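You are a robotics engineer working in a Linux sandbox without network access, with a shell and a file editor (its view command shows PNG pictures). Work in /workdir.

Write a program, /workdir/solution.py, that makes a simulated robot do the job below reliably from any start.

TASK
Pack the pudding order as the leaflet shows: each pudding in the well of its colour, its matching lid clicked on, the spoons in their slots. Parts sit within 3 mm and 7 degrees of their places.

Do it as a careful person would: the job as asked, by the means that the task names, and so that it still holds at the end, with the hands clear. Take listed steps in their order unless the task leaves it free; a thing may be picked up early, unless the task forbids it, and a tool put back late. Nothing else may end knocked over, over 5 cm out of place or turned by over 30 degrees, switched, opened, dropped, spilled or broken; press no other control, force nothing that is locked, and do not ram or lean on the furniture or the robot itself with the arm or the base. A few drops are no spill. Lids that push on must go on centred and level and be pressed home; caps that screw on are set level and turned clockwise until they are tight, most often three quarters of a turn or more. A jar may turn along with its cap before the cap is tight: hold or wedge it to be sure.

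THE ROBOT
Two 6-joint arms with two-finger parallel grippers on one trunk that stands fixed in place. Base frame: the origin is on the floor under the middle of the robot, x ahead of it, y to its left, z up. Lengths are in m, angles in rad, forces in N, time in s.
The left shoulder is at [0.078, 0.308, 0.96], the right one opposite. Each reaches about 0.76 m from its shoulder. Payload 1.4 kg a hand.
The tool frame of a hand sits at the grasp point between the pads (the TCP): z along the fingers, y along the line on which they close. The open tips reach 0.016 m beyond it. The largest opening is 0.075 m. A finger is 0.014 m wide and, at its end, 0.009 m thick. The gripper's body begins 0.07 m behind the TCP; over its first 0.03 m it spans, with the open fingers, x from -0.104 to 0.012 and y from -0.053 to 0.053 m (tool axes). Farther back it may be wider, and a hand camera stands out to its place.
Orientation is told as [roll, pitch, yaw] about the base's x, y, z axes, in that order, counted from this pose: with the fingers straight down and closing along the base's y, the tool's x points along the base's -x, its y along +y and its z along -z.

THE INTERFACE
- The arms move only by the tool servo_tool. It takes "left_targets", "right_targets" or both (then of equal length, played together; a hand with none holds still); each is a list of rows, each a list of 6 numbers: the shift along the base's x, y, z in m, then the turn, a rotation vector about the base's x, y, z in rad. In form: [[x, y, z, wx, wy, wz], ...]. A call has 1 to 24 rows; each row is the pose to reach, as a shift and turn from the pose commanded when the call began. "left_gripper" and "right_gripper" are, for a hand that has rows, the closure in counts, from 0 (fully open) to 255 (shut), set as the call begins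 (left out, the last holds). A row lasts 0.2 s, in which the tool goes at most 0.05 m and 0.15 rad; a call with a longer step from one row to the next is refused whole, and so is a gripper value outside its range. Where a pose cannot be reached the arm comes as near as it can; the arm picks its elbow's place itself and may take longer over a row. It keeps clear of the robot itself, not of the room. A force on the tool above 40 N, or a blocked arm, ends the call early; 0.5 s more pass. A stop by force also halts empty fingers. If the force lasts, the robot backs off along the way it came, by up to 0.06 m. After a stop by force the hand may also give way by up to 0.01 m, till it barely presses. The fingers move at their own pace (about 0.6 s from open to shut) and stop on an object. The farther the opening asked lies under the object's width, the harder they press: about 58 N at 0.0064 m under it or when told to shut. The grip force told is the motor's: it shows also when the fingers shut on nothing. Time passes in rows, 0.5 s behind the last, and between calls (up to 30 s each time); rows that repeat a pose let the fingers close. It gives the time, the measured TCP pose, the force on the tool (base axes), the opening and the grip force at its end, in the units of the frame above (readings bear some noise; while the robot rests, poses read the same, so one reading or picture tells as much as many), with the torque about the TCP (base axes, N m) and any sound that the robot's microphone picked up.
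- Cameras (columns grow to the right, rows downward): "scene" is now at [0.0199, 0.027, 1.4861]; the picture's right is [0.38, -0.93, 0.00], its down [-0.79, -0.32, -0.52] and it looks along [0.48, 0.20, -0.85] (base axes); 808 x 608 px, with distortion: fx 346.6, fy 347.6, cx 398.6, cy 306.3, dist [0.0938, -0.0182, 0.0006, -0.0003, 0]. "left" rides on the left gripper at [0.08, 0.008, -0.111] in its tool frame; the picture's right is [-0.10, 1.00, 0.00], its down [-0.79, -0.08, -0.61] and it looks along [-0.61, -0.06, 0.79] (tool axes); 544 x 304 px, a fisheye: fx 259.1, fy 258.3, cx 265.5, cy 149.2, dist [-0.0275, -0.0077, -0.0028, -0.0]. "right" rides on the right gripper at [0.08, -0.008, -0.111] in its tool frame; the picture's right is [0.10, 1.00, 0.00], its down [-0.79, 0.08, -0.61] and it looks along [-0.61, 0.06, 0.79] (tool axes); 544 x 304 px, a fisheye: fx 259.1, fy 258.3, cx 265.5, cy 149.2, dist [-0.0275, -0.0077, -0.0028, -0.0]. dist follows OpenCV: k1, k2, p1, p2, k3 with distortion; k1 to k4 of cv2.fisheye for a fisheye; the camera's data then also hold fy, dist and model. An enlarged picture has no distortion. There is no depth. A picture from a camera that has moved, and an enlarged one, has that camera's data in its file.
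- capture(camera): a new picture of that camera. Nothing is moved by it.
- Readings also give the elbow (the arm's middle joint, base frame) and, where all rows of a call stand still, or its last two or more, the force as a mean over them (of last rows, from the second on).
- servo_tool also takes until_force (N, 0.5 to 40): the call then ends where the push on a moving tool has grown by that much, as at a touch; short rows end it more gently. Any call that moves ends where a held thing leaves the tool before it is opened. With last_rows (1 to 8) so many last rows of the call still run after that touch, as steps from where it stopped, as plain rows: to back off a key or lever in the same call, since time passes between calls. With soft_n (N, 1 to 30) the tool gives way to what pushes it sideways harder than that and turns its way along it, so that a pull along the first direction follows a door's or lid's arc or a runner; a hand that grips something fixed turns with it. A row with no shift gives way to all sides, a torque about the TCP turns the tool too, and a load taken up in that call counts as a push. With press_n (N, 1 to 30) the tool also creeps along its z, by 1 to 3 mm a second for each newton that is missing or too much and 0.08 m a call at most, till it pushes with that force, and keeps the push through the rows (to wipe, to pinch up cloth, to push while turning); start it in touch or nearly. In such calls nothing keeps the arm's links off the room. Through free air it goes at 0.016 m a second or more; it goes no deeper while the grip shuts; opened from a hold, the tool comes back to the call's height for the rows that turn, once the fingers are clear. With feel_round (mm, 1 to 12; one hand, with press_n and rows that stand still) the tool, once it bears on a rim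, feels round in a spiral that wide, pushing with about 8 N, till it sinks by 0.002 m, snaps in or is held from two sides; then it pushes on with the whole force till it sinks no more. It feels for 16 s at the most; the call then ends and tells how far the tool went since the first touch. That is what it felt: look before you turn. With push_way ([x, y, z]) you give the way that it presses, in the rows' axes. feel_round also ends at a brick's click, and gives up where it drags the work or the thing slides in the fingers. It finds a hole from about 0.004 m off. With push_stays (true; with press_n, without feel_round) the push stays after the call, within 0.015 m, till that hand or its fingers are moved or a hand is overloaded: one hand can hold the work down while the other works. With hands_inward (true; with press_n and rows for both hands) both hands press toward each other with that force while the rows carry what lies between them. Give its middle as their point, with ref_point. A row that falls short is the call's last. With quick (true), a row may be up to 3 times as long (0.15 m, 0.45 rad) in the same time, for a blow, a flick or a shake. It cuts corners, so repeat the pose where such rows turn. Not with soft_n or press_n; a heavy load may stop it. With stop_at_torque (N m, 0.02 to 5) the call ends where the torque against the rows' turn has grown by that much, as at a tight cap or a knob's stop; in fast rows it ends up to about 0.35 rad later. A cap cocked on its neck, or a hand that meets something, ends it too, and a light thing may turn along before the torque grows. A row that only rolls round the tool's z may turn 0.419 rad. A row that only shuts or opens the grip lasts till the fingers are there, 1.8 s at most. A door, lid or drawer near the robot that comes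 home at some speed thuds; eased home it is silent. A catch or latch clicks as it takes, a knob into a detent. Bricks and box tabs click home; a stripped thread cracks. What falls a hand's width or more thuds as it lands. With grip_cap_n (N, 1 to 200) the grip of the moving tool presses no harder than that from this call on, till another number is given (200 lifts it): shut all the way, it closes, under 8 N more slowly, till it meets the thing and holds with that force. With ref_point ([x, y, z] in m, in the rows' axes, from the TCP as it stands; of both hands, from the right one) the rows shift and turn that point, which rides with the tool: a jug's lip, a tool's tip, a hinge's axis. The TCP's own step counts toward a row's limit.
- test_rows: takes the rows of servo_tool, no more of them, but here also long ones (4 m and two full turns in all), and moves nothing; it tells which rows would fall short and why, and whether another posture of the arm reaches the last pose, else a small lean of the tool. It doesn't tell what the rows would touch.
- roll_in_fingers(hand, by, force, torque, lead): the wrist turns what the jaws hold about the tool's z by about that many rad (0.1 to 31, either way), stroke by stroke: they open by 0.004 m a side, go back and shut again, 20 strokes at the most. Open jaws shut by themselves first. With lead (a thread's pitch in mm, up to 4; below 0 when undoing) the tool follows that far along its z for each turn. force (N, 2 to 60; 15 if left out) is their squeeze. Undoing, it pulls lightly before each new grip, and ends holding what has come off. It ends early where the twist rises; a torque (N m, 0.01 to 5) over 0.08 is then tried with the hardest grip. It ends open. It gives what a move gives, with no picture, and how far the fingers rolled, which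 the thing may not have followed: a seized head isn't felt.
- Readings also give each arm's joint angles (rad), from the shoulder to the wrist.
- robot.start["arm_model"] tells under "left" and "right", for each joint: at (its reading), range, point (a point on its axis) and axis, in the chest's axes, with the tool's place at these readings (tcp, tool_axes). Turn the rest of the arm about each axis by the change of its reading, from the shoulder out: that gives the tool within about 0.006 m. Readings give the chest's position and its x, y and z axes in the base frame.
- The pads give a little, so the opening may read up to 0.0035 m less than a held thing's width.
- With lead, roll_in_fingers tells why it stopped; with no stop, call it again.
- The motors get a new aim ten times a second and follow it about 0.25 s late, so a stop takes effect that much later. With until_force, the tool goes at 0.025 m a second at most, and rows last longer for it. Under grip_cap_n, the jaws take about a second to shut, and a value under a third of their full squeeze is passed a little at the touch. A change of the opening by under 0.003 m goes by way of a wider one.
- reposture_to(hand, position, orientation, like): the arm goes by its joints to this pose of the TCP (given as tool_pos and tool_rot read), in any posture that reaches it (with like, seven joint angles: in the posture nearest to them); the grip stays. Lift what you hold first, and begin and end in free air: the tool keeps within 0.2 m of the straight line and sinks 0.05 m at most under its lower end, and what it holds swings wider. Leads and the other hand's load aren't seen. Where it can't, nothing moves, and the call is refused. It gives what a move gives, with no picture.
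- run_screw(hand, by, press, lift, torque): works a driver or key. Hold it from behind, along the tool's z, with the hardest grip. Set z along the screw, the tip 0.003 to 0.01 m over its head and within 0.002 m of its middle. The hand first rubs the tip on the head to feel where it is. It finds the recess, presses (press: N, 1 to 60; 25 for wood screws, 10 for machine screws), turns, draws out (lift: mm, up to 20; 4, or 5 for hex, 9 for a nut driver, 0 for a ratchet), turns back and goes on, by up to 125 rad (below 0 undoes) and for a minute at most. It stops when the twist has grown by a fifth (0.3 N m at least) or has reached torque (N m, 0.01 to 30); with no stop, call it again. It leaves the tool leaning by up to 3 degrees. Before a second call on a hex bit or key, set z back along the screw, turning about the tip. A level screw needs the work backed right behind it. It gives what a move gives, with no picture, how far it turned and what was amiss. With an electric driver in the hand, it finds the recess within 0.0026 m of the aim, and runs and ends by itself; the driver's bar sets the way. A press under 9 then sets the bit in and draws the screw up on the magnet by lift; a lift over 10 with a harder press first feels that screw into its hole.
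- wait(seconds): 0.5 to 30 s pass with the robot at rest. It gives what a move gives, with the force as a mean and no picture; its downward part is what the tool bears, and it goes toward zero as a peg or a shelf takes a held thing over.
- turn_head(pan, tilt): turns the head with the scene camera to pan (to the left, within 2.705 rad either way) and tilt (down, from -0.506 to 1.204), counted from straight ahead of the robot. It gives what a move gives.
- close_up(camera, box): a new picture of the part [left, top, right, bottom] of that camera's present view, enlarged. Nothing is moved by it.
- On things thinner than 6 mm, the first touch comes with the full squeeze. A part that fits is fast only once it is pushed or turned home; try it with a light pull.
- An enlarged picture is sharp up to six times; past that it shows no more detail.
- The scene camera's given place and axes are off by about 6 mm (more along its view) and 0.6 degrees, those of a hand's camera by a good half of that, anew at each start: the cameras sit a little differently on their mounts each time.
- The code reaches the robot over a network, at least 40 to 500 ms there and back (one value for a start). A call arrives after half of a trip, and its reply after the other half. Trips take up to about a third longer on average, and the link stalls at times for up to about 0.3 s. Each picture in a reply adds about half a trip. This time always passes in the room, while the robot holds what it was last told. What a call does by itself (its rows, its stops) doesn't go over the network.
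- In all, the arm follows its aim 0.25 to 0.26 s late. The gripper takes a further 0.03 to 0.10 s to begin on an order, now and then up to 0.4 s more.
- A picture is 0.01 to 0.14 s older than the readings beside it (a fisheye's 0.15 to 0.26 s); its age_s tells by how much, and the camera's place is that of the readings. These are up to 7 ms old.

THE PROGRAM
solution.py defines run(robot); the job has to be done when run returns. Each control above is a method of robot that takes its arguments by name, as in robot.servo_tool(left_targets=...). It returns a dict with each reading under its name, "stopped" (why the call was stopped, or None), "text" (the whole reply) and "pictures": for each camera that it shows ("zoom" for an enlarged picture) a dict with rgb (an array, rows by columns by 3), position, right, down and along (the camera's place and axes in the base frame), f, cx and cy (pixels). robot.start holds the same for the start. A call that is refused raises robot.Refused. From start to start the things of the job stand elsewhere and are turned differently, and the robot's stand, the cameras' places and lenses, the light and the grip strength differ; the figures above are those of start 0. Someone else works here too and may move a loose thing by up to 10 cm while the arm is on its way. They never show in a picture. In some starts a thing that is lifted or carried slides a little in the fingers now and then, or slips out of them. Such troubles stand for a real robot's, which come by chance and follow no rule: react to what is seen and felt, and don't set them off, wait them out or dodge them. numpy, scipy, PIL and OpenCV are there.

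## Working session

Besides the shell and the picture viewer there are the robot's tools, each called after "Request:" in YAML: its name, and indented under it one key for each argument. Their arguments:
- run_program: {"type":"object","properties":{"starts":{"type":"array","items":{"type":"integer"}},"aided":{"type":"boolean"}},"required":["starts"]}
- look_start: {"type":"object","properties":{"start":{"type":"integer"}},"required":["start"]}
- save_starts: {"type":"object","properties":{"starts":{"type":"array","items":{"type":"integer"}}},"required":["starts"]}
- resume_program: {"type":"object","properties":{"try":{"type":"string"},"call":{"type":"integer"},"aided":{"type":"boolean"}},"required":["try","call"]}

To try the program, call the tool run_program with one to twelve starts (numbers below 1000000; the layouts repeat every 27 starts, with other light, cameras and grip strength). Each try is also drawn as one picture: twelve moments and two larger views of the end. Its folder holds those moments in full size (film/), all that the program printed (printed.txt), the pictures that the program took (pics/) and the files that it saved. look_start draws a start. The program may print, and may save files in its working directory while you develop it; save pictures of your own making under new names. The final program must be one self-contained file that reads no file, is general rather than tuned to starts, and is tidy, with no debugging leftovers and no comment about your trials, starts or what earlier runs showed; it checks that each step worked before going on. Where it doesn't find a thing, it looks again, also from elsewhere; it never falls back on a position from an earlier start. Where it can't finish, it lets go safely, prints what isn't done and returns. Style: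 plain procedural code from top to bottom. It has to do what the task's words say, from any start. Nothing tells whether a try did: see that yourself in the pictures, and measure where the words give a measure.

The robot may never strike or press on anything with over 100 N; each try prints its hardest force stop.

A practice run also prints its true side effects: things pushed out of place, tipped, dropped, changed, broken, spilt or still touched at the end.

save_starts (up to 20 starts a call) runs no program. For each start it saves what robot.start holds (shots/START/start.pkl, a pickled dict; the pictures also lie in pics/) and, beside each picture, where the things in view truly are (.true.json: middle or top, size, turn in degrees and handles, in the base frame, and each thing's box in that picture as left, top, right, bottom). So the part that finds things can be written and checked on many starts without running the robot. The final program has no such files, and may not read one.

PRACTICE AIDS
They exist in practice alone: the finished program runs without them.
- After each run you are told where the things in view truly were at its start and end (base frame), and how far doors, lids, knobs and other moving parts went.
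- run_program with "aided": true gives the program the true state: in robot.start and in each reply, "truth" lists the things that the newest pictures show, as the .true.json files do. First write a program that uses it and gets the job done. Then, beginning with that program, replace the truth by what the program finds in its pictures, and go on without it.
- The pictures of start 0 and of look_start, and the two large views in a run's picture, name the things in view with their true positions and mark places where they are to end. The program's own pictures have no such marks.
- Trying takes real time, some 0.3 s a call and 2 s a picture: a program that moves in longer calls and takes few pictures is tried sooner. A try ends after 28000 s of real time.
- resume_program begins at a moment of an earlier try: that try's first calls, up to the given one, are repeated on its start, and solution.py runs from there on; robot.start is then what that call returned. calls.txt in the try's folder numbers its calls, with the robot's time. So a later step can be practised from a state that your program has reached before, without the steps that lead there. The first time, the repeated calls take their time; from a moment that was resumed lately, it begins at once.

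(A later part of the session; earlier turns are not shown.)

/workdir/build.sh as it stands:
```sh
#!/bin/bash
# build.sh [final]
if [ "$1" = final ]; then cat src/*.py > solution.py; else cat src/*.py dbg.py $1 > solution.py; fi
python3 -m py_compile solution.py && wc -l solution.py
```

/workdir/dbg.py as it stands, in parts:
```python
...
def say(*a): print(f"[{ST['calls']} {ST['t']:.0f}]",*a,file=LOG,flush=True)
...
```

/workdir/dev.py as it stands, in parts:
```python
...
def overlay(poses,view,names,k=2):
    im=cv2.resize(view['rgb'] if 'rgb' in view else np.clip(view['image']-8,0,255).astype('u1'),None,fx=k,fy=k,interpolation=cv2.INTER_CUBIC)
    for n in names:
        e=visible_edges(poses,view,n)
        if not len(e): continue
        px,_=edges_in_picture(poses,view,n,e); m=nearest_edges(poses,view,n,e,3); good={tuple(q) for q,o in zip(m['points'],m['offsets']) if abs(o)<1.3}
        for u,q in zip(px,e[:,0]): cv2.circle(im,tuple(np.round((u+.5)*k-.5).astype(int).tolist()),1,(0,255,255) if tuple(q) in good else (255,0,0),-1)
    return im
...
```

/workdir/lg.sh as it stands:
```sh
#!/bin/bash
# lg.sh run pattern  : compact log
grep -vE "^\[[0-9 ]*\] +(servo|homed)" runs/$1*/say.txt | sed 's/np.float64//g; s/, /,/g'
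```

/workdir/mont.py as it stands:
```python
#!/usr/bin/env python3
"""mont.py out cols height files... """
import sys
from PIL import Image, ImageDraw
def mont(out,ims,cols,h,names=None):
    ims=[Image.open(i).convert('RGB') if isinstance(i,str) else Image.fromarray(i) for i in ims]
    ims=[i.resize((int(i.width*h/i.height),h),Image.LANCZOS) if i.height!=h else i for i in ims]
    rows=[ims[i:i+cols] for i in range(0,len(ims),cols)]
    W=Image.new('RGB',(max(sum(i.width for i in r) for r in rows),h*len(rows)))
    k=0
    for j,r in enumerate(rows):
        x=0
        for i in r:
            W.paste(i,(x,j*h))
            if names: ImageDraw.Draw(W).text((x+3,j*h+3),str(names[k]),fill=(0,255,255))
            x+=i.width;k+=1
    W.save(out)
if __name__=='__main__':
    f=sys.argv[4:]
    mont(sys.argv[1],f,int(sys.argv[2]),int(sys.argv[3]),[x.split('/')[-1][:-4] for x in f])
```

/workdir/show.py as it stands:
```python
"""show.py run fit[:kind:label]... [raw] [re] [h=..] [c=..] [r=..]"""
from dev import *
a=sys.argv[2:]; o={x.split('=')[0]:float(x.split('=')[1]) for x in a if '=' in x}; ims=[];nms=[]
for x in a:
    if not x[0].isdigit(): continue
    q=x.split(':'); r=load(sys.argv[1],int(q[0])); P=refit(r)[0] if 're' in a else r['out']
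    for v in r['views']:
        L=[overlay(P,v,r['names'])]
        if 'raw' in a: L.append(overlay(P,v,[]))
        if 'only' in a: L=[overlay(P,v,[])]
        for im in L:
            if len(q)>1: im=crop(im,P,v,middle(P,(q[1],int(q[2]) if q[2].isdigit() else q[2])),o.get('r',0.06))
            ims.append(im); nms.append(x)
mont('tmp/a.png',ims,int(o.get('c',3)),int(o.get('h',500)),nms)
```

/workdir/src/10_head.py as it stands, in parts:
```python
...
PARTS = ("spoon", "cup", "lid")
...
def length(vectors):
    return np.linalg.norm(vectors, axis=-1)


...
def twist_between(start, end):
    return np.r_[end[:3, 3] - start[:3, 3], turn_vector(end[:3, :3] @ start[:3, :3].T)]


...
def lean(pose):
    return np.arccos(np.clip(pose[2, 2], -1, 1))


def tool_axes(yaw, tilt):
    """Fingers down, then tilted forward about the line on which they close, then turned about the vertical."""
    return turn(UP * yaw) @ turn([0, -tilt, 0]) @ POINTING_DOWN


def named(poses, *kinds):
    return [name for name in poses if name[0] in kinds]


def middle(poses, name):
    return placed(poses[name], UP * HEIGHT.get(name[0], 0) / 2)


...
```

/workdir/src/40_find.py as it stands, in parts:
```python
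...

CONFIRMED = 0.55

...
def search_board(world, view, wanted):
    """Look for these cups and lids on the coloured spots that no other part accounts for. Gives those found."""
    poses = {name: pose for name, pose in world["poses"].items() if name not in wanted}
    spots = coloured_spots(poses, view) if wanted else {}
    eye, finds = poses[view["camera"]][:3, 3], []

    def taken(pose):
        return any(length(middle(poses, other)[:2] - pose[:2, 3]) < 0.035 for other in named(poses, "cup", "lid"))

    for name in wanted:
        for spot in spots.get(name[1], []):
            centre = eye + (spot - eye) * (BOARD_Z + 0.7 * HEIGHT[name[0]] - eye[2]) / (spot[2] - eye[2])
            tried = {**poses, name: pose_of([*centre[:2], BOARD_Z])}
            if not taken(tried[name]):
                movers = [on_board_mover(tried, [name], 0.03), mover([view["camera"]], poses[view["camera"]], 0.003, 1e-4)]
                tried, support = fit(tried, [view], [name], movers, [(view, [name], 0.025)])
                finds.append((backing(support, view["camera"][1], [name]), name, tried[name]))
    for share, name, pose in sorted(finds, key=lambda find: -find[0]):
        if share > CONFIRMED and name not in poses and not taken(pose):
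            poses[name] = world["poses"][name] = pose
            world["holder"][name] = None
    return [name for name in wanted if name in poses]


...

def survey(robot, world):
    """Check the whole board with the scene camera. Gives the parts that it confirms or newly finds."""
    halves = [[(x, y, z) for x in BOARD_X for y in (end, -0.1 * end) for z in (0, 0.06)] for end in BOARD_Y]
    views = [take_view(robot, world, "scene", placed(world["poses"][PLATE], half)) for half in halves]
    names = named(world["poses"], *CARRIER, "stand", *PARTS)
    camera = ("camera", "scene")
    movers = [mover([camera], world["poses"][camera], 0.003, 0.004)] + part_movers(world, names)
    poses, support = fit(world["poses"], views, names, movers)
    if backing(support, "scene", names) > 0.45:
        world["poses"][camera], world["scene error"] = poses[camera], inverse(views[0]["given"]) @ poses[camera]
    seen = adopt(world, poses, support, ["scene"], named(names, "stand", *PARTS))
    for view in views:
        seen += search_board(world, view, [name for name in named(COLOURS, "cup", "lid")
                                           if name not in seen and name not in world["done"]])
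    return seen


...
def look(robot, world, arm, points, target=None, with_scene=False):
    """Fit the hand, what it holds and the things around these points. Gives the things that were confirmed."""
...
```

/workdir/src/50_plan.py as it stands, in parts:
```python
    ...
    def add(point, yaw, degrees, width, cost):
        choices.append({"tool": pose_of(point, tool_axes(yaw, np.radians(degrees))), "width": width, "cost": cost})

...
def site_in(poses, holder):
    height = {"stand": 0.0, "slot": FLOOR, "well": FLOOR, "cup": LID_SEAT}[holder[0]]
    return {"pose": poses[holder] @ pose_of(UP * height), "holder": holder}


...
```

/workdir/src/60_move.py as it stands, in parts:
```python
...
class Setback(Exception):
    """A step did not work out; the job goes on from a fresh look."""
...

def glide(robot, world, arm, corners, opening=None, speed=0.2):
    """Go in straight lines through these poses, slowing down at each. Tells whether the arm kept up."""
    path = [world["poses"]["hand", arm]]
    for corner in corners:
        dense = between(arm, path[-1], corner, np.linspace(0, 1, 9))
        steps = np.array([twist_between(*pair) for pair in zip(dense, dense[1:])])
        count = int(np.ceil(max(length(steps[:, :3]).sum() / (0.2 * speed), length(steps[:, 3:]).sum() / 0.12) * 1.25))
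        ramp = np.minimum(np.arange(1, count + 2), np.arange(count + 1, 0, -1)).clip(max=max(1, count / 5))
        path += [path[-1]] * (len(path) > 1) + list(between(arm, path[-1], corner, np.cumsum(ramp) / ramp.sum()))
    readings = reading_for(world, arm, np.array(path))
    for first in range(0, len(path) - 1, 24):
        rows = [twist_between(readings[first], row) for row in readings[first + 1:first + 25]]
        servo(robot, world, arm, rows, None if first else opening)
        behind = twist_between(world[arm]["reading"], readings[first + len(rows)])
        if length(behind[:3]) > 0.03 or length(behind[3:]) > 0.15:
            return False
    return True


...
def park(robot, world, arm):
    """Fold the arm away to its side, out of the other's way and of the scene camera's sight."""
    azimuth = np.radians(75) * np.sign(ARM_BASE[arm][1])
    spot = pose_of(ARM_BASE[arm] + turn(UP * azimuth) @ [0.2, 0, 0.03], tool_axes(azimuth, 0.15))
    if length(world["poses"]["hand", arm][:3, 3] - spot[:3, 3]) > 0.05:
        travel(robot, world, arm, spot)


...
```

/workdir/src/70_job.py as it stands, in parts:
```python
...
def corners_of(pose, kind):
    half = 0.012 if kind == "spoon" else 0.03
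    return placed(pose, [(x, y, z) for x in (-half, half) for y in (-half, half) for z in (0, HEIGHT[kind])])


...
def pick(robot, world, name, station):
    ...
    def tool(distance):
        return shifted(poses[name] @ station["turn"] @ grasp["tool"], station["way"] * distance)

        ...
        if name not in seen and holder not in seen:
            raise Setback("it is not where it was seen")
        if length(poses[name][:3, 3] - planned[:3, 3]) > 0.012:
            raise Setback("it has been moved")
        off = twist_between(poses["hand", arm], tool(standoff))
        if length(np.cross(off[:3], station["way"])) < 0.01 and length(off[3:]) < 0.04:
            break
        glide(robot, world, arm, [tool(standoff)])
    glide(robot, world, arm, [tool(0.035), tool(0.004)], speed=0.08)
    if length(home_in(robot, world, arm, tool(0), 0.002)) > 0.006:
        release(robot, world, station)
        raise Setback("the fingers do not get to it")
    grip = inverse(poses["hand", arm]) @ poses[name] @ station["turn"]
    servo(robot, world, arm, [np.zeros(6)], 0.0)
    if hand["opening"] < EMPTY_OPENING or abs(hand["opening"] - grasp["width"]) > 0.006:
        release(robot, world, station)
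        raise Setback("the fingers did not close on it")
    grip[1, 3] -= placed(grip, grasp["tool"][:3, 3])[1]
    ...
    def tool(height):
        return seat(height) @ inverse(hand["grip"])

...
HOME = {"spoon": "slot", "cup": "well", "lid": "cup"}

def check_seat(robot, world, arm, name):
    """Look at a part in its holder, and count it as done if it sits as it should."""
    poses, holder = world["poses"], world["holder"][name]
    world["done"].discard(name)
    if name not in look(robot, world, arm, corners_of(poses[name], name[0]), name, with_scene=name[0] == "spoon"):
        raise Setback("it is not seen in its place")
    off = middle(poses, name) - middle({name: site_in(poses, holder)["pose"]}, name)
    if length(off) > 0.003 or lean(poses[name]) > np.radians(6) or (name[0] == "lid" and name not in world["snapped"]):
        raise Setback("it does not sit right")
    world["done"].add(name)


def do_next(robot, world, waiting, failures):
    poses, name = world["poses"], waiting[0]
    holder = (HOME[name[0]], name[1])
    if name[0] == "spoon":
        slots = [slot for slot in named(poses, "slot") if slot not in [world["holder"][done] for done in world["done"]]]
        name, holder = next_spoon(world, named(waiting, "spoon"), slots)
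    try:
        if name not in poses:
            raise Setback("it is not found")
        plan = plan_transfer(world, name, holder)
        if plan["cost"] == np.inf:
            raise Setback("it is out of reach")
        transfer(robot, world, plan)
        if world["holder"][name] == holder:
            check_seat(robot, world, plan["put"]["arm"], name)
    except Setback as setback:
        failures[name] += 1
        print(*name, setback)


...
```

```bash
cd /workdir; export OMP_NUM_THREADS=1 OPENBLAS_NUM_THREADS=1; python3 - <<'E'
s=open('src/70_job.py').read()
s=s.replace("[tool(0.035), tool(0.004)], speed=0.08)","[tool(0.035), tool(0.002)], speed=0.08)").replace("tool(0), 0.002)) > 0.006","tool(0), 0.0025)) > 0.006")
a=s.index('def check_seat'); b=s.index('def do_next')
s=s[:a]+'''def note_done(world, seen):
    """Count those of these parts as done that sit in their places as they should."""
    poses = world["poses"]
    for name in named(seen, *PARTS):
        holder = world["holder"][name]
        if holder and holder[0] == HOME[name[0]] and (name[0] != "lid" or name in world["snapped"]):
            off = middle(poses, name) - middle({name: site_in(poses, holder)["pose"]}, name)
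            if length(off) < 0.003 and lean(poses[name]) < np.radians(6):
                world["done"].add(name)


def check_seat(robot, world, arm, name):
    note_done(world, look(robot, world, arm, corners_of(world["poses"][name], name[0]), name, with_scene=name[0] == "spoon"))
    if name not in world["done"]:
        raise Setback("it is not seen to sit right")


'''+s[b:]
s=s.replace("        survey(robot, world)\n        waiting","        note_done(world, survey(robot, world))\n        waiting")
open('src/70_job.py','w').write(s)
s=open('src/40_find.py').read()
s=s.replace("CONFIRMED = 0.55","CONFIRMED = 0.5").replace("if share > CONFIRMED and","if share > 0.6 and")
open('src/40_find.py','w').write(s)
s=open('src/60_move.py').read()
s=s.replace("[0.2, 0, 0.03], tool_axes(azimuth, 0.15))","[0.195, 0, 0.03], tool_axes(azimuth, 0.07))").replace("sum() / 0.12) * 1.25","sum() / 0.14) * 1.25").replace("opening=None, speed=0.2)","opening=None, speed=0.23)")
s=s.replace("for first in range(0, len(path) - 1, 24):\n        rows = [twist_between(readings[first], row) for row in readings[first + 1:first + 25]]","for first in range(0, len(path) - 1, 21):\n        rows = [twist_between(readings[first], row) for row in readings[first + 1:first + 22]]")
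open('src/60_move.py','w').write(s)
E
python3 - <<'E'
import numpy as np
for count in range(1,60):
    ramp=np.minimum(np.arange(1,count+2),np.arange(count+1,0,-1)).clip(max=max(1,count/5)); 
    m=ramp.max()/ramp.sum()*count/1.25
    if m>0.97: print(count,m)
E
./build.sh
```

```text
1410 solution.py
```

Request:
run_program:
  starts: [31,36]

```text
start 31: the program ran to its end; ended at 706 s after 406 calls; force stops 0; side effects: none; picture: runs/011_start31/film.png
truly, at the start (base frame, m): matcha pudding middle [0.36, 0.215, 0.778], turned 127.0 degrees; mango pudding middle [0.457, 0.362, 0.778], turned -147.0 degrees; berry pudding middle [0.269, 0.404, 0.778], turned 41.0 degrees; cocoa pudding middle [0.605, 0.206, 0.778], turned 55.0 degrees; birch spoon middle [0.51, 0.3, 0.795], turned -90.0 degrees; birch spoon middle [0.51, 0.24, 0.795], turned -90.0 degrees; birch spoon middle [0.51, -0.12, 0.795], turned -90.0 degrees; birch spoon middle [0.51, -0.18, 0.795], turned -90.0 degrees; green pudding lid middle [0.34, -0.119, 0.755], turned -173.0 degrees; yellow pudding lid middle [0.556, -0.12, 0.755], turned -175.0 degrees; pink pudding lid middle [0.557, -0.04, 0.755], turned -170.0 degrees; brown pudding lid middle [0.438, -0.139, 0.755], turned -7.0 degrees; pulp carrier middle [0.38, 0.06, 0.764], turned -90.0 degrees; pudding board middle [0.435, 0.06, 0.758], turned -90.0 degrees
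truly, at the end (base frame, m): matcha pudding middle [0.406, 0.105, 0.782], turned 129.0 degrees; mango pudding middle [0.407, 0.013, 0.782], turned -165.0 degrees; berry pudding middle [0.318, 0.105, 0.782], turned -22.0 degrees; cocoa pudding middle [0.319, 0.012, 0.782], turned 17.0 degrees; birch spoon middle [0.468, 0.119, 0.799], turned 90.0 degrees; birch spoon middle [0.466, 0.079, 0.799], turned -90.0 degrees; birch spoon middle [0.469, 0.039, 0.799], turned -89.0 degrees; birch spoon middle [0.466, -0.001, 0.799], turned -90.0 degrees; green pudding lid middle [0.406, 0.105, 0.812], turned -131.0 degrees; yellow pudding lid middle [0.556, -0.115, 0.755], turned -175.0 degrees; pink pudding lid middle [0.318, 0.105, 0.812], turned -171.0 degrees; brown pudding lid middle [0.434, -0.139, 0.755], turned -10.0 degrees
lid mango the right arm does not get there
lid mango the right arm does not get there
lid mango the right arm does not get there
lid cocoa it is not seen in the hand
lid cocoa it is not seen in the hand
lid cocoa it is not seen in the hand
lid berry it is not seen to sit right
not done: [('lid', 'mango'), ('lid', 'cocoa')]

start 36: the program ran to its end; ended at 647 s after 362 calls; force stops 0; side effects: none; picture: runs/011_start36/film.png
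truly, at the start (base frame, m): matcha pudding middle [0.599, 0.218, 0.778], turned 109.0 degrees; mango pudding middle [0.605, 0.062, 0.778], turned 80.0 degrees; berry pudding middle [0.442, 0.122, 0.778], turned -109.0 degrees; cocoa pudding middle [0.67, -0.086, 0.778], turned -114.0 degrees; birch spoon middle [0.643, -0.007, 0.795], turned -135.0 degrees; birch spoon middle [0.601, -0.049, 0.795], turned -135.0 degrees; birch spoon middle [0.346, -0.304, 0.795], turned -135.0 degrees; birch spoon middle [0.304, -0.346, 0.795], turned -135.0 degrees; green pudding lid middle [0.246, -0.277, 0.755], turned 144.0 degrees; yellow pudding lid middle [0.481, -0.238, 0.755], turned -110.0 degrees; pink pudding lid middle [0.245, -0.403, 0.755], turned -152.0 degrees; brown pudding lid middle [0.36, -0.424, 0.755], turned 63.0 degrees; pulp carrier middle [0.382, -0.085, 0.764], turned -135.0 degrees; pudding board middle [0.421, -0.124, 0.758], turned -135.0 degrees; rental dock case middle [0.598, -0.301, 1.328], turned -135.0 degrees; slim battery pack middle [0.453, -0.41, 1.353], turned -135.0 degrees
truly, at the end (base frame, m): matcha pudding middle [0.432, -0.068, 0.782], turned 73.0 degrees; mango pudding middle [0.373, -0.141, 0.793], turned 40.0 degrees; berry pudding middle [0.37, -0.006, 0.782], turned -129.0 degrees; cocoa pudding middle [0.672, -0.085, 0.778], turned -113.0 degrees; birch spoon middle [0.43, -0.159, 0.799], turned -134.0 degrees; birch spoon middle [0.402, -0.187, 0.799], turned -135.0 degrees; birch spoon middle [0.457, -0.129, 0.799], turned -135.0 degrees; birch spoon middle [0.485, -0.101, 0.799], turned -135.0 degrees; green pudding lid middle [0.246, -0.277, 0.755], turned 144.0 degrees; yellow pudding lid middle [0.387, -0.16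, 0.811], turned -154.0 degrees; pink pudding lid middle [0.37, -0.006, 0.812], turned -82.0 degrees; brown pudding lid middle [0.36, -0.424, 0.755], turned 63.0 degrees
cup cocoa the right arm does not get there
cup cocoa the right arm does not get there
cup cocoa the right arm does not get there
lid matcha it is not where it was seen
lid matcha it is not where it was seen
lid matcha it is not where it was seen
lid mango it is not seen to sit right
lid mango it is not seen to sit right
lid mango the fingers did not close on it
lid berry it is not seen to sit right
not done: [('cup', 'cocoa'), ('lid', 'matcha'), ('lid', 'mango'), ('lid', 'cocoa')]
```

```bash
cd /workdir; cat > seg.sh <<'E'
#!/bin/bash
# seg.sh rundir-prefix pattern n [width]
awk -v p="$2" '$0~p{f=1} f' runs/$1*/say.txt | sed 's/, /,/g; s/np.float64//g' | cut -c1-${4:-260} | head -$3
E
chmod +x seg.sh; ./seg.sh 011_start31 "PICK lid:mango" 22 330; echo; ./seg.sh 011_start31 "PUT lid:cocoa" 8 330; echo; ./seg.sh 011_start36 "PICK cup:cocoa" 20 330
```

```text
[214 390] PICK lid:mango r 18 0.06 spin -40.0 cost 0.5 None [562.2,-117.2,747.8] real 594
[215 397]   servo r 18 cmd [451.4,376.6,-163.7] [-11.4,-7.6,34.5] miss [-0.4,1.4,3.2] [0.5,-0.3,-0.4] F [-5.6,-2.5,-1.6] w 74.9 0.0 {'right_gripper': 0}  
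[216 397] LOOK fit80 r lid:mango ok hand [-0.1,1.6,1.2] [-0.8,-0.4,-0.6] bias [5.1,0.5,0.4] [-0.5,0.4,-1.6]  target [0.4,-0.4,-0.0] [0.0,-0.0,-0.0] fix [0.68] r/liman=0.84 r/liber=0.82
[217 401]   servo r 9 cmd [0.4,-3.7,-62.2] [0.3,0.5,0.9] miss [-0.8,-0.7,-0.1] [-0.4,0.0,-0.1] F [1.2,1.7,-0.2] w 74.9 0.0   
[217 401]  homed [0.8,0.7,-2.0] in 0
[218 402]   servo r 1 cmd [0.0,0.0,0.0] [0.0,0.0,0.0] miss [-0.1,-0.2,-2.6] [-0.1,-0.1,0.4] F [-0.7,0.3,-0.3] w 58.4 56.9 {'right_gripper': 255}  
[219 404]   servo r 3 cmd [-0.1,-0.1,20.0] [0.0,0.0,0.0] miss [-1.6,-1.1,-7.4] [-0.3,0.8,-0.1] F [0.4,0.1,-1.1] w 58.4 57.4   
[219 404] PUT lid:mango r 18 0.06 spin 11.7 cost 0.1 cup:mango
[220 405]   servo r 19 cmd [-146.2,134.3,76.1] [0.4,-1.4,51.1] miss [147.0,-132.8,18.1] [-0.3,1.2,-50.9] F [-2.5,-0.5,0.5] w 58.4 57.3   {'right hand out of reach,approached as far as the arm can': "row 4 (row 4: the arm can't take that pose from this posture; short by 0.007 m and 0.0 rad)"}
[221 406]   servo r 16 cmd [-147.1,132.8,-18.1] [0.3,-1.2,50.9] miss [145.4,-132.9,21.9] [-0.2,1.4,-50.9] F [0.0,-0.1,-0.1] w 58.4 57.2   {'right hand out of reach,approached as far as the arm can': 'row 1 (row 1: joint 4 at its end (1 is at the shoulder); short by 0.008 m and 0.0 rad)'}
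[222 408]   servo r 16 cmd [-145.4,132.9,-21.9] [0.3,-1.4,50.9] miss [141.8,-134.7,32.5] [-0.4,1.4,-50.9] F [0.3,0.4,-0.5] w 58.4 57.6   {'right hand out of reach,approached as far as the arm can': 'row 2 (row 2: joint 4 at its end (1 is at the shoulder); short by 0.015 m and 0.0 rad)'}
[222 408] RAISE the right arm does not get there
[223 410]   wait 71.9 58.4 None
[223 410] PUT lid:mango r 18 0.06 spin -40.0 cost 0.5 None
[224 412]   servo r 6 cmd [6.5,2.9,-96.7] [0.4,-0.7,-0.5] miss [3.0,-0.4,10.5] [0.4,-0.9,0.1] F [2.4,0.4,0.7] w 58.4 56.9   
[225 412] LOOK fit81 r None ok hand [-0.4,1.6,-0.9] [-0.1,-0.1,-0.1] bias [4.6,2.0,-0.5] [-0.6,0.3,-1.7]  inhand [-3.1,-0.1,-2.4] [0.0,0.1,-0.0] fix [0.76] r/liber=0.83 r/liman=0.91
[226 414]   servo r 4 cmd [-4.7,-0.5,-26.9] [-0.4,0.9,0.0] miss [-2.8,-1.2,-1.6] [0.0,0.3,-0.0] F [-4.3,-2.3,-0.5] w 58.4 57.1   
[226 414]  homed [2.9,1.2,-1.4] in 0
[227 415]   servo r 3 cmd [1.4,0.8,-16.4] [0.0,0.0,0.0] miss [-0.2,-0.0,9.1] [-0.0,-0.1,0.0] F [-2.0,-0.5,4.3] w 58.4 56.8   
[228 416]   servo r 2 cmd [0.0,0.0,9.1] [0.0,0.0,0.0] miss [1.4,0.0,-7.7] [0.1,-0.1,-0.1] F [-3.9,-0.9,-0.2] w 58.4 57.4   
[229 417]   servo r 1 cmd [0.0,0.0,0.0] [0.0,0.0,0.0] miss [0.1,1.1,-0.7] [-0.1,0.1,0.1] F [-1.9,-1.2,1.3] w 72.5 0.0 {'right_gripper': 10}  
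[230 419]   servo r 5 cmd [-0.2,-0.1,50.0] [0.0,0.0,0.0] miss [-2.7,-2.3,-9.5] [-0.4,0.9,-0.1] F [-5.0,-2.7,0.3] w 72.5 0.1   

[279 508] PUT lid:cocoa r 10 0.06 spin 49.7 cost 0.0 cup:cocoa
[280 512]   servo r 15 cmd [-114.9,153.4,73.3] [0.9,-1.3,26.4] miss [3.6,3.5,7.4] [0.6,-0.8,0.1] F [0.2,0.8,1.1] w 57.6 56.7   
[281 512] LOOK fit90 r cup:cocoa ok hand [2.6,-0.2,-2.8] [0.5,-0.1,0.2] bias [8.0,-0.9,-2.6] [-0.6,0.0,-1.2]  target [0.1,-0.3,-1.5] [-0.5,-0.3,-0.1] inhand [4.5,-6.0,2.3] [0.4,-0.1,-0.0] fix [0.53] r/limat=0.81 r/cucoc=0.70 r/cumat=0.27 r/cuman=1.00 r/cuber=0.58 r/licoc=0.21
[282 514]   servo r 2 cmd [-6.9,-2.9,9.5] [-1.7,0.4,-0.4] miss [-2.4,-3.0,-7.4] [-0.7,0.7,-0.0] F [-1.4,-3.2,-0.6] w 57.6 57.4   
[284 514] LOOK fit92 r cup:cocoa ok hand [0.6,-0.7,-1.2] [0.4,0.1,0.1] bias [8.7,-1.6,-3.6] [-0.3,0.0,-1.0]  target [0.1,-0.0,-0.4] [0.2,-0.0,-0.0] inhand [7.6,5.8,4.0] [-0.4,3.3,0.0] fix [0.56] r/limat=0.84 r/cucoc=0.71 r/cumat=0.60 r/cuber=0.54 r/licoc=0.22
[285 517]   servo r 2 cmd [1.4,3.8,-6.6] [0.5,-0.7,-0.1] miss [-0.1,2.7,5.8] [0.6,-0.4,0.4] F [3.6,3.0,0.3] w 57.6 57.0   
[286 517] LOOK fit93 r cup:cocoa ok hand [0.3,0.2,0.4] [0.0,-0.1,0.1] bias [9.0,-1.4,-3.3] [-0.3,0.0,-1.0]  target [0.3,0.2,-0.6] [0.1,0.1,-0.0] inhand [4.5,-7.5,4.9] [0.2,0.4,-0.0] fix [0.49] r/limat=0.86 r/cucoc=0.75 r/cumat=0.62 r/cuber=0.54 r/licoc=0.15
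[287 519]   servo r 2 cmd [-0.3,-2.1,9.2] [-0.5,0.3,-0.4] miss [-1.9,-0.9,-4.4] [-0.4,0.1,-0.1] F [0.1,0.1,-0.4] w 57.6 57.0   

[152 277] PICK cup:cocoa r 42 0.053 spin 19.6 cost 0.1 None [680.1,-79.0,747.9] real 438
[153 285]   servo r 21 cmd [558.3,397.0,-143.0] [-19.3,-37.0,90.9] miss [0.9,-1.3,2.7] [-0.6,-0.2,-0.6] F [-4.0,-1.3,-0.3] w 75.0 0.0 {'right_gripper': 0}  
[154 286]   servo r 3 cmd [0.0,0.0,-12.0] [-0.0,-0.0,0.0] miss [1.6,0.5,3.2] [0.2,-0.0,0.1] F [6.7,2.7,0.2] w 75.0 0.1   
[155 286] LOOK fit69 r cup:cocoa ok hand [-0.4,0.2,-1.1] [-0.1,0.1,0.0] bias [8.0,3.8,-0.5] [0.2,0.8,1.0]  target [0.4,-0.2,0.0] [0.0,-0.0,0.0] fix [0.0] r/cucoc=0.86
[156 289]   servo r 7 cmd [12.8,6.0,-43.0] [-0.0,0.2,0.6] miss [-2.7,-0.3,-1.6] [-0.0,0.4,0.1] F [-3.4,-0.2,0.0] w 75.0 0.0   
[157 290]   servo r 2 cmd [2.7,0.4,-0.2] [0.0,-0.3,-0.1] miss [1.5,0.8,-0.1] [0.1,-0.1,0.1] F [-3.1,0.0,-0.1] w 75.0 0.0   
[157 290]  homed [-0.8,-0.7,0.0] in 1
[158 292]   servo r 1 cmd [0.0,0.0,0.0] [0.0,0.0,0.0] miss [0.2,0.1,-0.5] [-0.2,-0.2,0.2] F [1.6,0.9,0.4] w 52.1 55.8 {'right_gripper': 255}  
[159 294]   servo r 3 cmd [-0.0,-0.1,20.0] [0.0,-0.0,-0.0] miss [-6.9,-1.7,-17.7] [-0.7,2.1,0.1] F [3.0,-0.4,-3.5] w 52.1 56.1   
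[159 294] PUT cup:cocoa r 42 0.053 spin 42.6 cost 0.0 well:cocoa
[160 296]   servo r 21 cmd [-359.8,14.6,44.8] [1.2,-1.5,22.6] miss [360.3,-14.6,38.5] [-0.9,0.8,-22.6] F [-1.2,-1.1,-0.5] w 52.1 56.0   {'right hand out of reach,approached as far as the arm can': 'row 4 (row 4: the arm is stretched; short by 0.022 m and 0.0 rad)'}
[161 297]   servo r 19 cmd [-360.2,14.7,-38.5] [0.8,-0.9,22.6] miss [359.4,-15.6,40.0] [-0.8,1.1,-22.6] F [-3.5,-1.3,-0.9] w 52.1 55.9   {'right hand out of reach,approached as far as the arm can': 'row 1 (row 1: the arm is stretched; short by 0.008 m and 0.0 rad)'}
[162 298]   servo r 18 cmd [-359.4,15.6,-40.0] [0.9,-1.0,22.6] miss [358.6,-16.0,53.9] [-0.6,0.4,-22.7] F [-2.3,-1.2,-0.5] w 52.1 56.0   {'right hand out of reach,approached as far as the arm can': 'row 1 (row 1: the arm is stretched; short by 0.01 m and 0.0 rad)'}
[162 298] RAISE the right arm does not get there
[163 300]   wait 64.7 52.1 None
[163 300] PUT cup:cocoa r 42 0.053 spin 19.6 cost 0.1 None
[164 302]   servo r 6 cmd [7.5,2.9,-78.6] [0.5,-0.7,-0.3] miss [-1.2,1.1,-0.9] [-0.2,-0.0,0.3] F [8.0,2.4,-1.6] w 52.1 56.3   
[165 302] LOOK fit70 r None ok hand [-0.5,0.5,-0.8] [0.0,0.1,0.0] bias [7.2,4.1,-1.4] [0.3,0.8,1.0]  inhand [-2.9,0.3,-4.8] [-0.3,-5.1,0.3] fix [0.84] r/cucoc=0.48
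[166 305]   servo r 3 cmd [1.5,-0.0,19.6] [0.3,-0.3,-0.1] miss [-2.4,-0.4,-7.2] [-0.2,0.6,0.1] F [-7.4,-3.1,-2.3] w 52.1 56.0   
[167 305] LOOK fit71 r None ok hand [-0.6,0.5,0.2] [0.0,0.1,0.0] bias [6.6,4.7,-1.2] [0.3,0.9,1.0]  inhand [-2.2,0.3,-5.7] [-0.2,-5.0,0.2] fix [0.84] r/cucoc=0.52
```

```bash
cd /workdir; export OMP_NUM_THREADS=1 OPENBLAS_NUM_THREADS=1; ./lg.sh 011_start36 | awk '/PICK lid:matcha/{f=1} f' | grep -v SETBACK | cut -c1-250 | head -40; python3 show.py 11.31 90 93 c=3 h=520 raw; cp tmp/a.png tmp/b.png
```

```text
[270 467] PICK lid:matcha r 0 0.06 spin 52.7 cost 0.1 None [256.5,-273.5,747.9] real 710
[274 476] LOOK fit93 r lid:matcha FAIL hand [-1.1,-1.2,4.5] [0.7,-0.5,0.0] bias [9.4,2.8,2.4] [0.7,0.3,0.4]  target [0.1,0.1,-0.0] [-0.0,0.0,0.0] fix [0.0] r/limat=0.50
[274 476] RAISE it is not where it was seen
[278 484] SURVEY fit94 fits 1 carrier 0.77 s/sp0=0.77 s/sp1=0.85 s/sp2=0.69 s/sp3=0.95 s/liman=0.98 s/liber=0.98 s/limat=0.93 s/licoc=0.89 s/cuman=0.78 s/cuber=0.69 s/cucoc=0.91 s/cumat=0.82 unconfirmed [] new {}
[278 484] PICK lid:matcha r 0 0.06 spin 52.7 cost 0.1 None [256.5,-273.5,747.9] real 737
[282 493] LOOK fit96 r lid:matcha FAIL hand [-0.2,-1.2,5.3] [0.2,-0.4,0.4] bias [9.4,2.8,2.4] [0.7,0.3,0.4]  target [0.9,-0.4,-0.0] [-0.0,0.0,0.0] fix [0.49] r/limat=0.52
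[282 493] RAISE it is not where it was seen
[286 502] SURVEY fit97 fits 1 carrier 0.77 s/sp0=0.73 s/sp1=0.83 s/sp2=0.70 s/sp3=0.93 s/liman=0.99 s/liber=0.98 s/limat=0.93 s/licoc=0.89 s/cuman=0.77 s/cuber=0.69 s/cucoc=0.91 s/cumat=0.82 unconfirmed [] new {}
[286 502] PICK lid:matcha r 0 0.06 spin 52.7 cost 0.1 None [256.5,-273.5,747.9] real 767
[290 511] LOOK fit99 r lid:matcha FAIL hand [0.8,-0.9,5.3] [0.0,-0.5,0.7] bias [9.4,2.8,2.4] [0.7,0.3,0.4]  target [2.3,-0.1,0.0] [-0.0,-0.0,0.0] fix [0.25] r/limat=0.53
[290 511] RAISE it is not where it was seen
[294 520] SURVEY fit100 fits 1 carrier 0.78 s/sp0=0.75 s/sp1=0.83 s/sp2=0.71 s/sp3=0.93 s/liman=0.98 s/liber=0.98 s/limat=0.93 s/licoc=0.89 s/cuman=0.78 s/cuber=0.71 s/cucoc=0.91 s/cumat=0.83 unconfirmed [] new {}
[294 520] PICK lid:mango r 10 0.06 spin 8.9 cost 0.0 None [491.3,-232.0,747.6] real 798
[296 526] LOOK fit101 r lid:mango ok hand [0.3,-0.1,0.9] [-0.0,-0.3,-0.0] bias [9.9,4.1,1.7] [0.8,0.6,0.6]  target [-0.3,0.1,-0.0] [0.0,0.0,0.0] fix [0.0] r/liman=0.87
[300 534] PUT lid:mango r 10 0.06 spin -32.0 cost 0.2 cup:mango
[302 538] LOOK fit102 r cup:mango ok hand [3.1,0.4,-1.5] [0.5,-0.4,0.1] bias [11.1,4.0,1.1] [1.5,1.2,0.7]  target [-0.1,-0.6,0.3] [-0.0,0.9,0.0] inhand [-1.5,0.4,-1.4] [0.0,-0.9,-0.0] fix [0.55] r/sp0=0.62 r/cuman=0.66 r/cumat=0.82 r/liman=0.85
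[309 548] LOOK fit103 r lid:mango ok hand [-0.7,-1.3,-0.8] [0.3,-0.2,-0.0] bias [10.5,2.6,0.4] [1.9,1.1,0.6]  target [0.5,0.7,-3.1] [-0.4,1.2,0.1] fix [0.59] r/sp0=0.86 r/sp1=0.97 r/liman=0.79 r/cuman=0.57
[309 548] RAISE it is not seen to sit right
[309 548]  SEAT lid:mango [2.4,0.1,-3.0] 1.4 False
[312 553] SURVEY fit104 fits 1 carrier 0.77 s/sp0=0.75 s/sp1=0.83 s/sp2=0.73 s/sp3=0.95 s/liman=0.87 s/liber=0.98 s/limat=0.93 s/licoc=0.89 s/cuman=0.74 s/cuber=0.71 s/cucoc=0.91 s/cumat=0.81 unconfirmed [] new {}
[312 553] PICK lid:mango l 18 0.06 spin -53.7 cost 0.0 cup:mango [378.9,-129.2,803.0] real 862
[315 561] LOOK fit105 l lid:mango ok hand [1.9,-0.5,-2.2] [0.1,-0.3,-0.0] bias [9.0,3.7,-3.7] [-0.2,-0.7,2.0]  target [-0.3,-0.7,0.1] [-0.9,1.0,0.0] fix [0.49] l/sp0=0.57 l/sp1=0.81 l/liman=0.82 l/cuman=0.31
[319 569] PUT lid:mango l 18 0.06 spin -54.1 cost 0.0 cup:mango
[321 571] LOOK fit106 l cup:mango ok hand [0.9,-2.5,-1.5] [0.2,0.0,-0.2] bias [9.9,1.2,-5.2] [0.1,-0.7,1.7]  target [-0.2,-0.5,2.5] [-0.3,0.2,0.0] inhand [-1.1,-0.2,-1.1] [-0.2,-0.2,0.1] fix [0.52] l/cuman=0.32 l/liman=0.82
[328 580] LOOK fit107 l lid:mango ok hand [0.6,1.4,-1.5] [0.1,-0.1,0.1] bias [10.4,2.5,-6.7] [0.2,-0.8,1.9]  target [-0.5,0.6,0.6] [-0.9,-0.2,-0.0] fix [0.54] l/sp0=0.51 l/sp1=0.39 l/liman=0.14 l/cuman=0.63
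[328 580] RAISE it is not seen to sit right
[328 580]  SEAT lid:mango [-0.0,-1.9,0.1] 2.0 False
[332 587] SURVEY fit108 fits 11 carrier 0.75 s/sp0=0.73 s/sp1=0.71 s/sp2=0.71 s/sp3=0.95 s/liman=0.24 s/liber=0.99 s/limat=0.93 s/licoc=0.90 s/cuman=0.47 s/cuber=0.70 s/cucoc=0.90 s/cumat=0.78 unconfirmed ['lid:mango','cup:mango'] new {}
[332 587] PICK lid:mango l 18 0.06 spin -54.1 cost 0.0 cup:mango [377.1,-128.9,805.9] real 920
[336 597] LOOK fit120 l lid:mango ok hand [0.4,2.1,0.3] [-0.9,0.3,0.1] bias [10.8,4.7,-6.3] [-0.7,-0.4,2.0]  target [0.2,0.4,-0.2] [-0.2,0.2,-0.0] fix [0.68] l/sp0=0.68 l/sp1=0.52 l/liman=0.16 l/cuman=0.74
[341 607] RAISE the fingers did not close on it
[345 613] SURVEY fit121 fits 11 carrier 0.71 s/sp0=0.70 s/sp1=0.79 s/sp2=0.73 s/sp3=0.97 s/liman=0.30 s/liber=0.99 s/limat=0.93 s/licoc=0.89 s/cuman=0.46 s/cuber=0.73 s/cucoc=0.91 s/cumat=0.79 unconfirmed ['lid:mango','cup:mango'] new {}
[345 613] PICK lid:berry r 10 0.06 spin -56.9 cost 0.0 None [256.2,-399.4,747.9] real 950
[347 620] LOOK fit132 r lid:berry ok hand [-1.0,1.8,-0.6] [-0.3,-0.5,0.0] bias [13.0,2.1,2.1] [1.4,-0.6,0.6]  target [0.1,-1.1,-0.0] [0.0,0.0,-0.0] fix [0.0] r/liber=0.87
[350 626] PUT lid:berry r 10 0.06 spin 12.9 cost 0.0 cup:berry
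[352 631] LOOK fit133 r cup:berry ok hand [3.8,0.2,-3.6] [0.2,-0.6,-0.4] bias [10.5,4.1,-2.8] [0.8,0.9,0.3]  target [0.1,-0.6,-1.4] [-0.0,1.0,0.1] inhand [-0.9,-0.0,-1.5] [0.2,0.2,-0.0] fix [0.47] r/cuber=0.59 r/cumat=0.84 r/liber=0.93
[359 640] LOOK fit135 r lid:berry FAIL hand [-1.2,-2.1,0.0] [0.6,-1.1,-1.3] bias [10.4,4.0,-2.8] [0.8,0.9,0.2]  target [1.4,-0.4,-2.1] [-1.0,-0.3,-0.0] fix [0.32] r/liber=0.79 r/cuber=0.28 r/cumat=0.34
[359 640] RAISE it is not seen to sit right
[359 640]  SEAT lid:berry [0.0,0.0,0.0] 2.4 False
[362 646] SURVEY fit136 fits 11 carrier 0.74 s/sp0=0.72 s/sp1=0.78 s/sp2=0.71 s/sp3=0.96 s/liman=0.29 s/liber=0.83 s/limat=0.93 s/licoc=0.90 s/cuman=0.44 s/cuber=0.45 s/cucoc=0.89 s/cumat=0.80 unconfirmed ['lid:mango','cup:mango','cup:berry'] new {}
```

View /workdir/tmp/b.png

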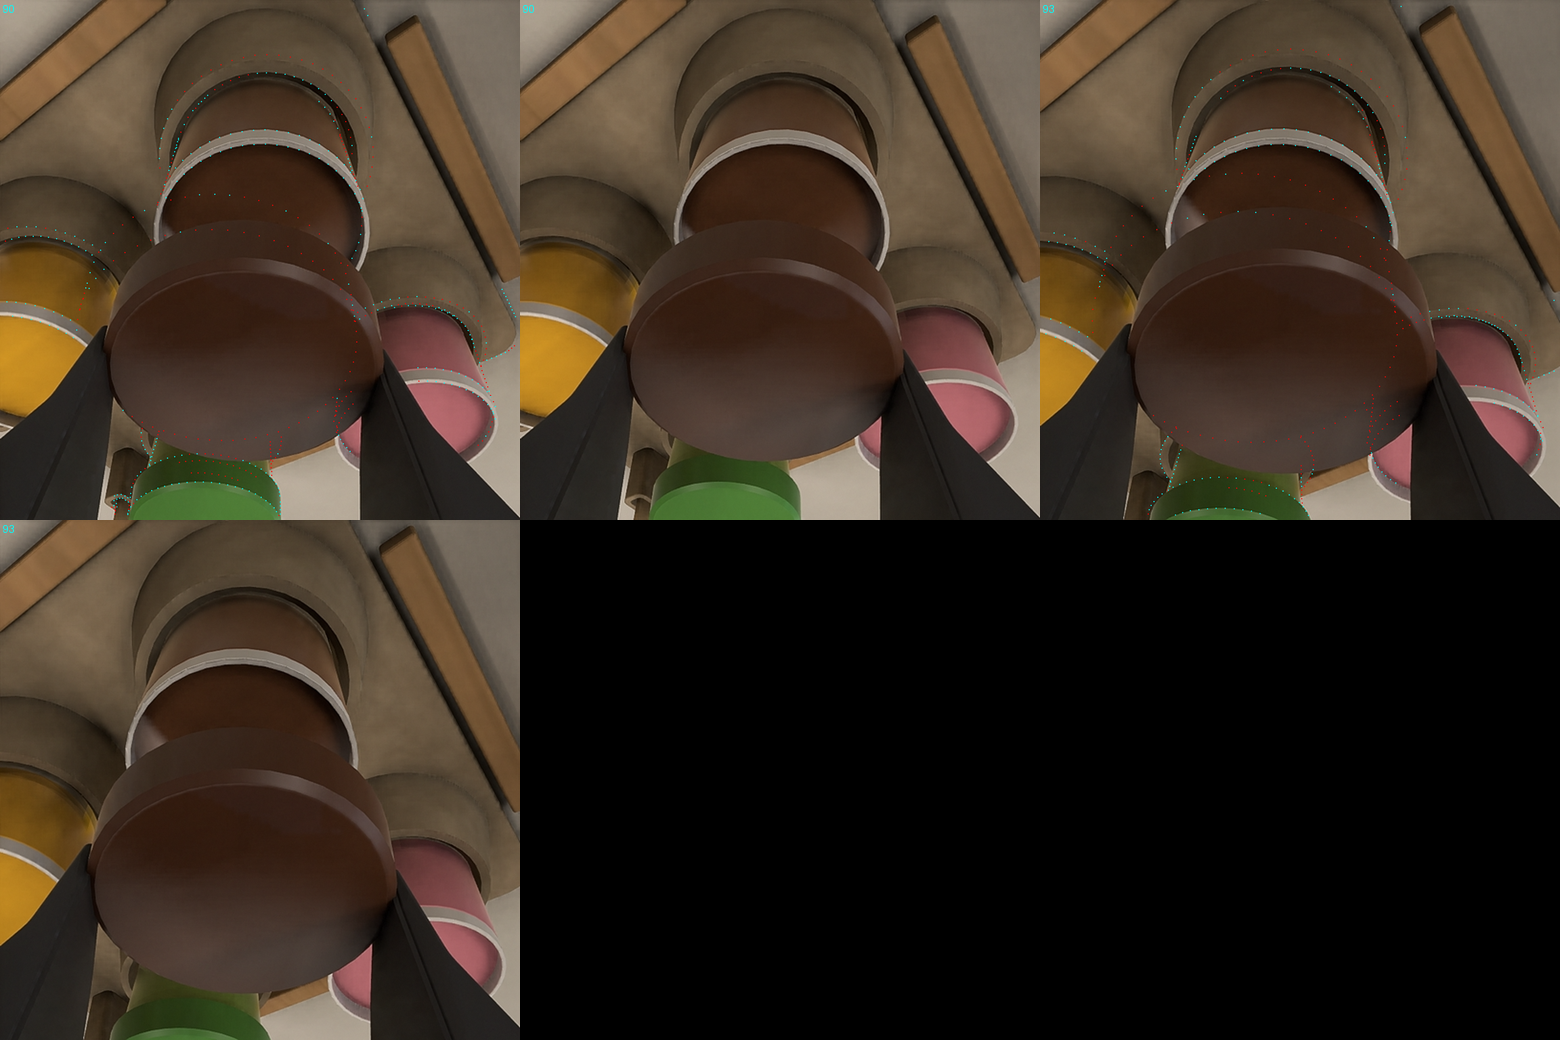

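```bash
cd /workdir; export OMP_NUM_THREADS=1 OPENBLAS_NUM_THREADS=1; sed -i 's/,1,(0,255,255) if/,2 if k>=2 else 1,(0,255,255) if/' dev.py; python3 show.py 11.36 93 102 103 133 135 70 c=3 h=540
```

```text
(no output)
```

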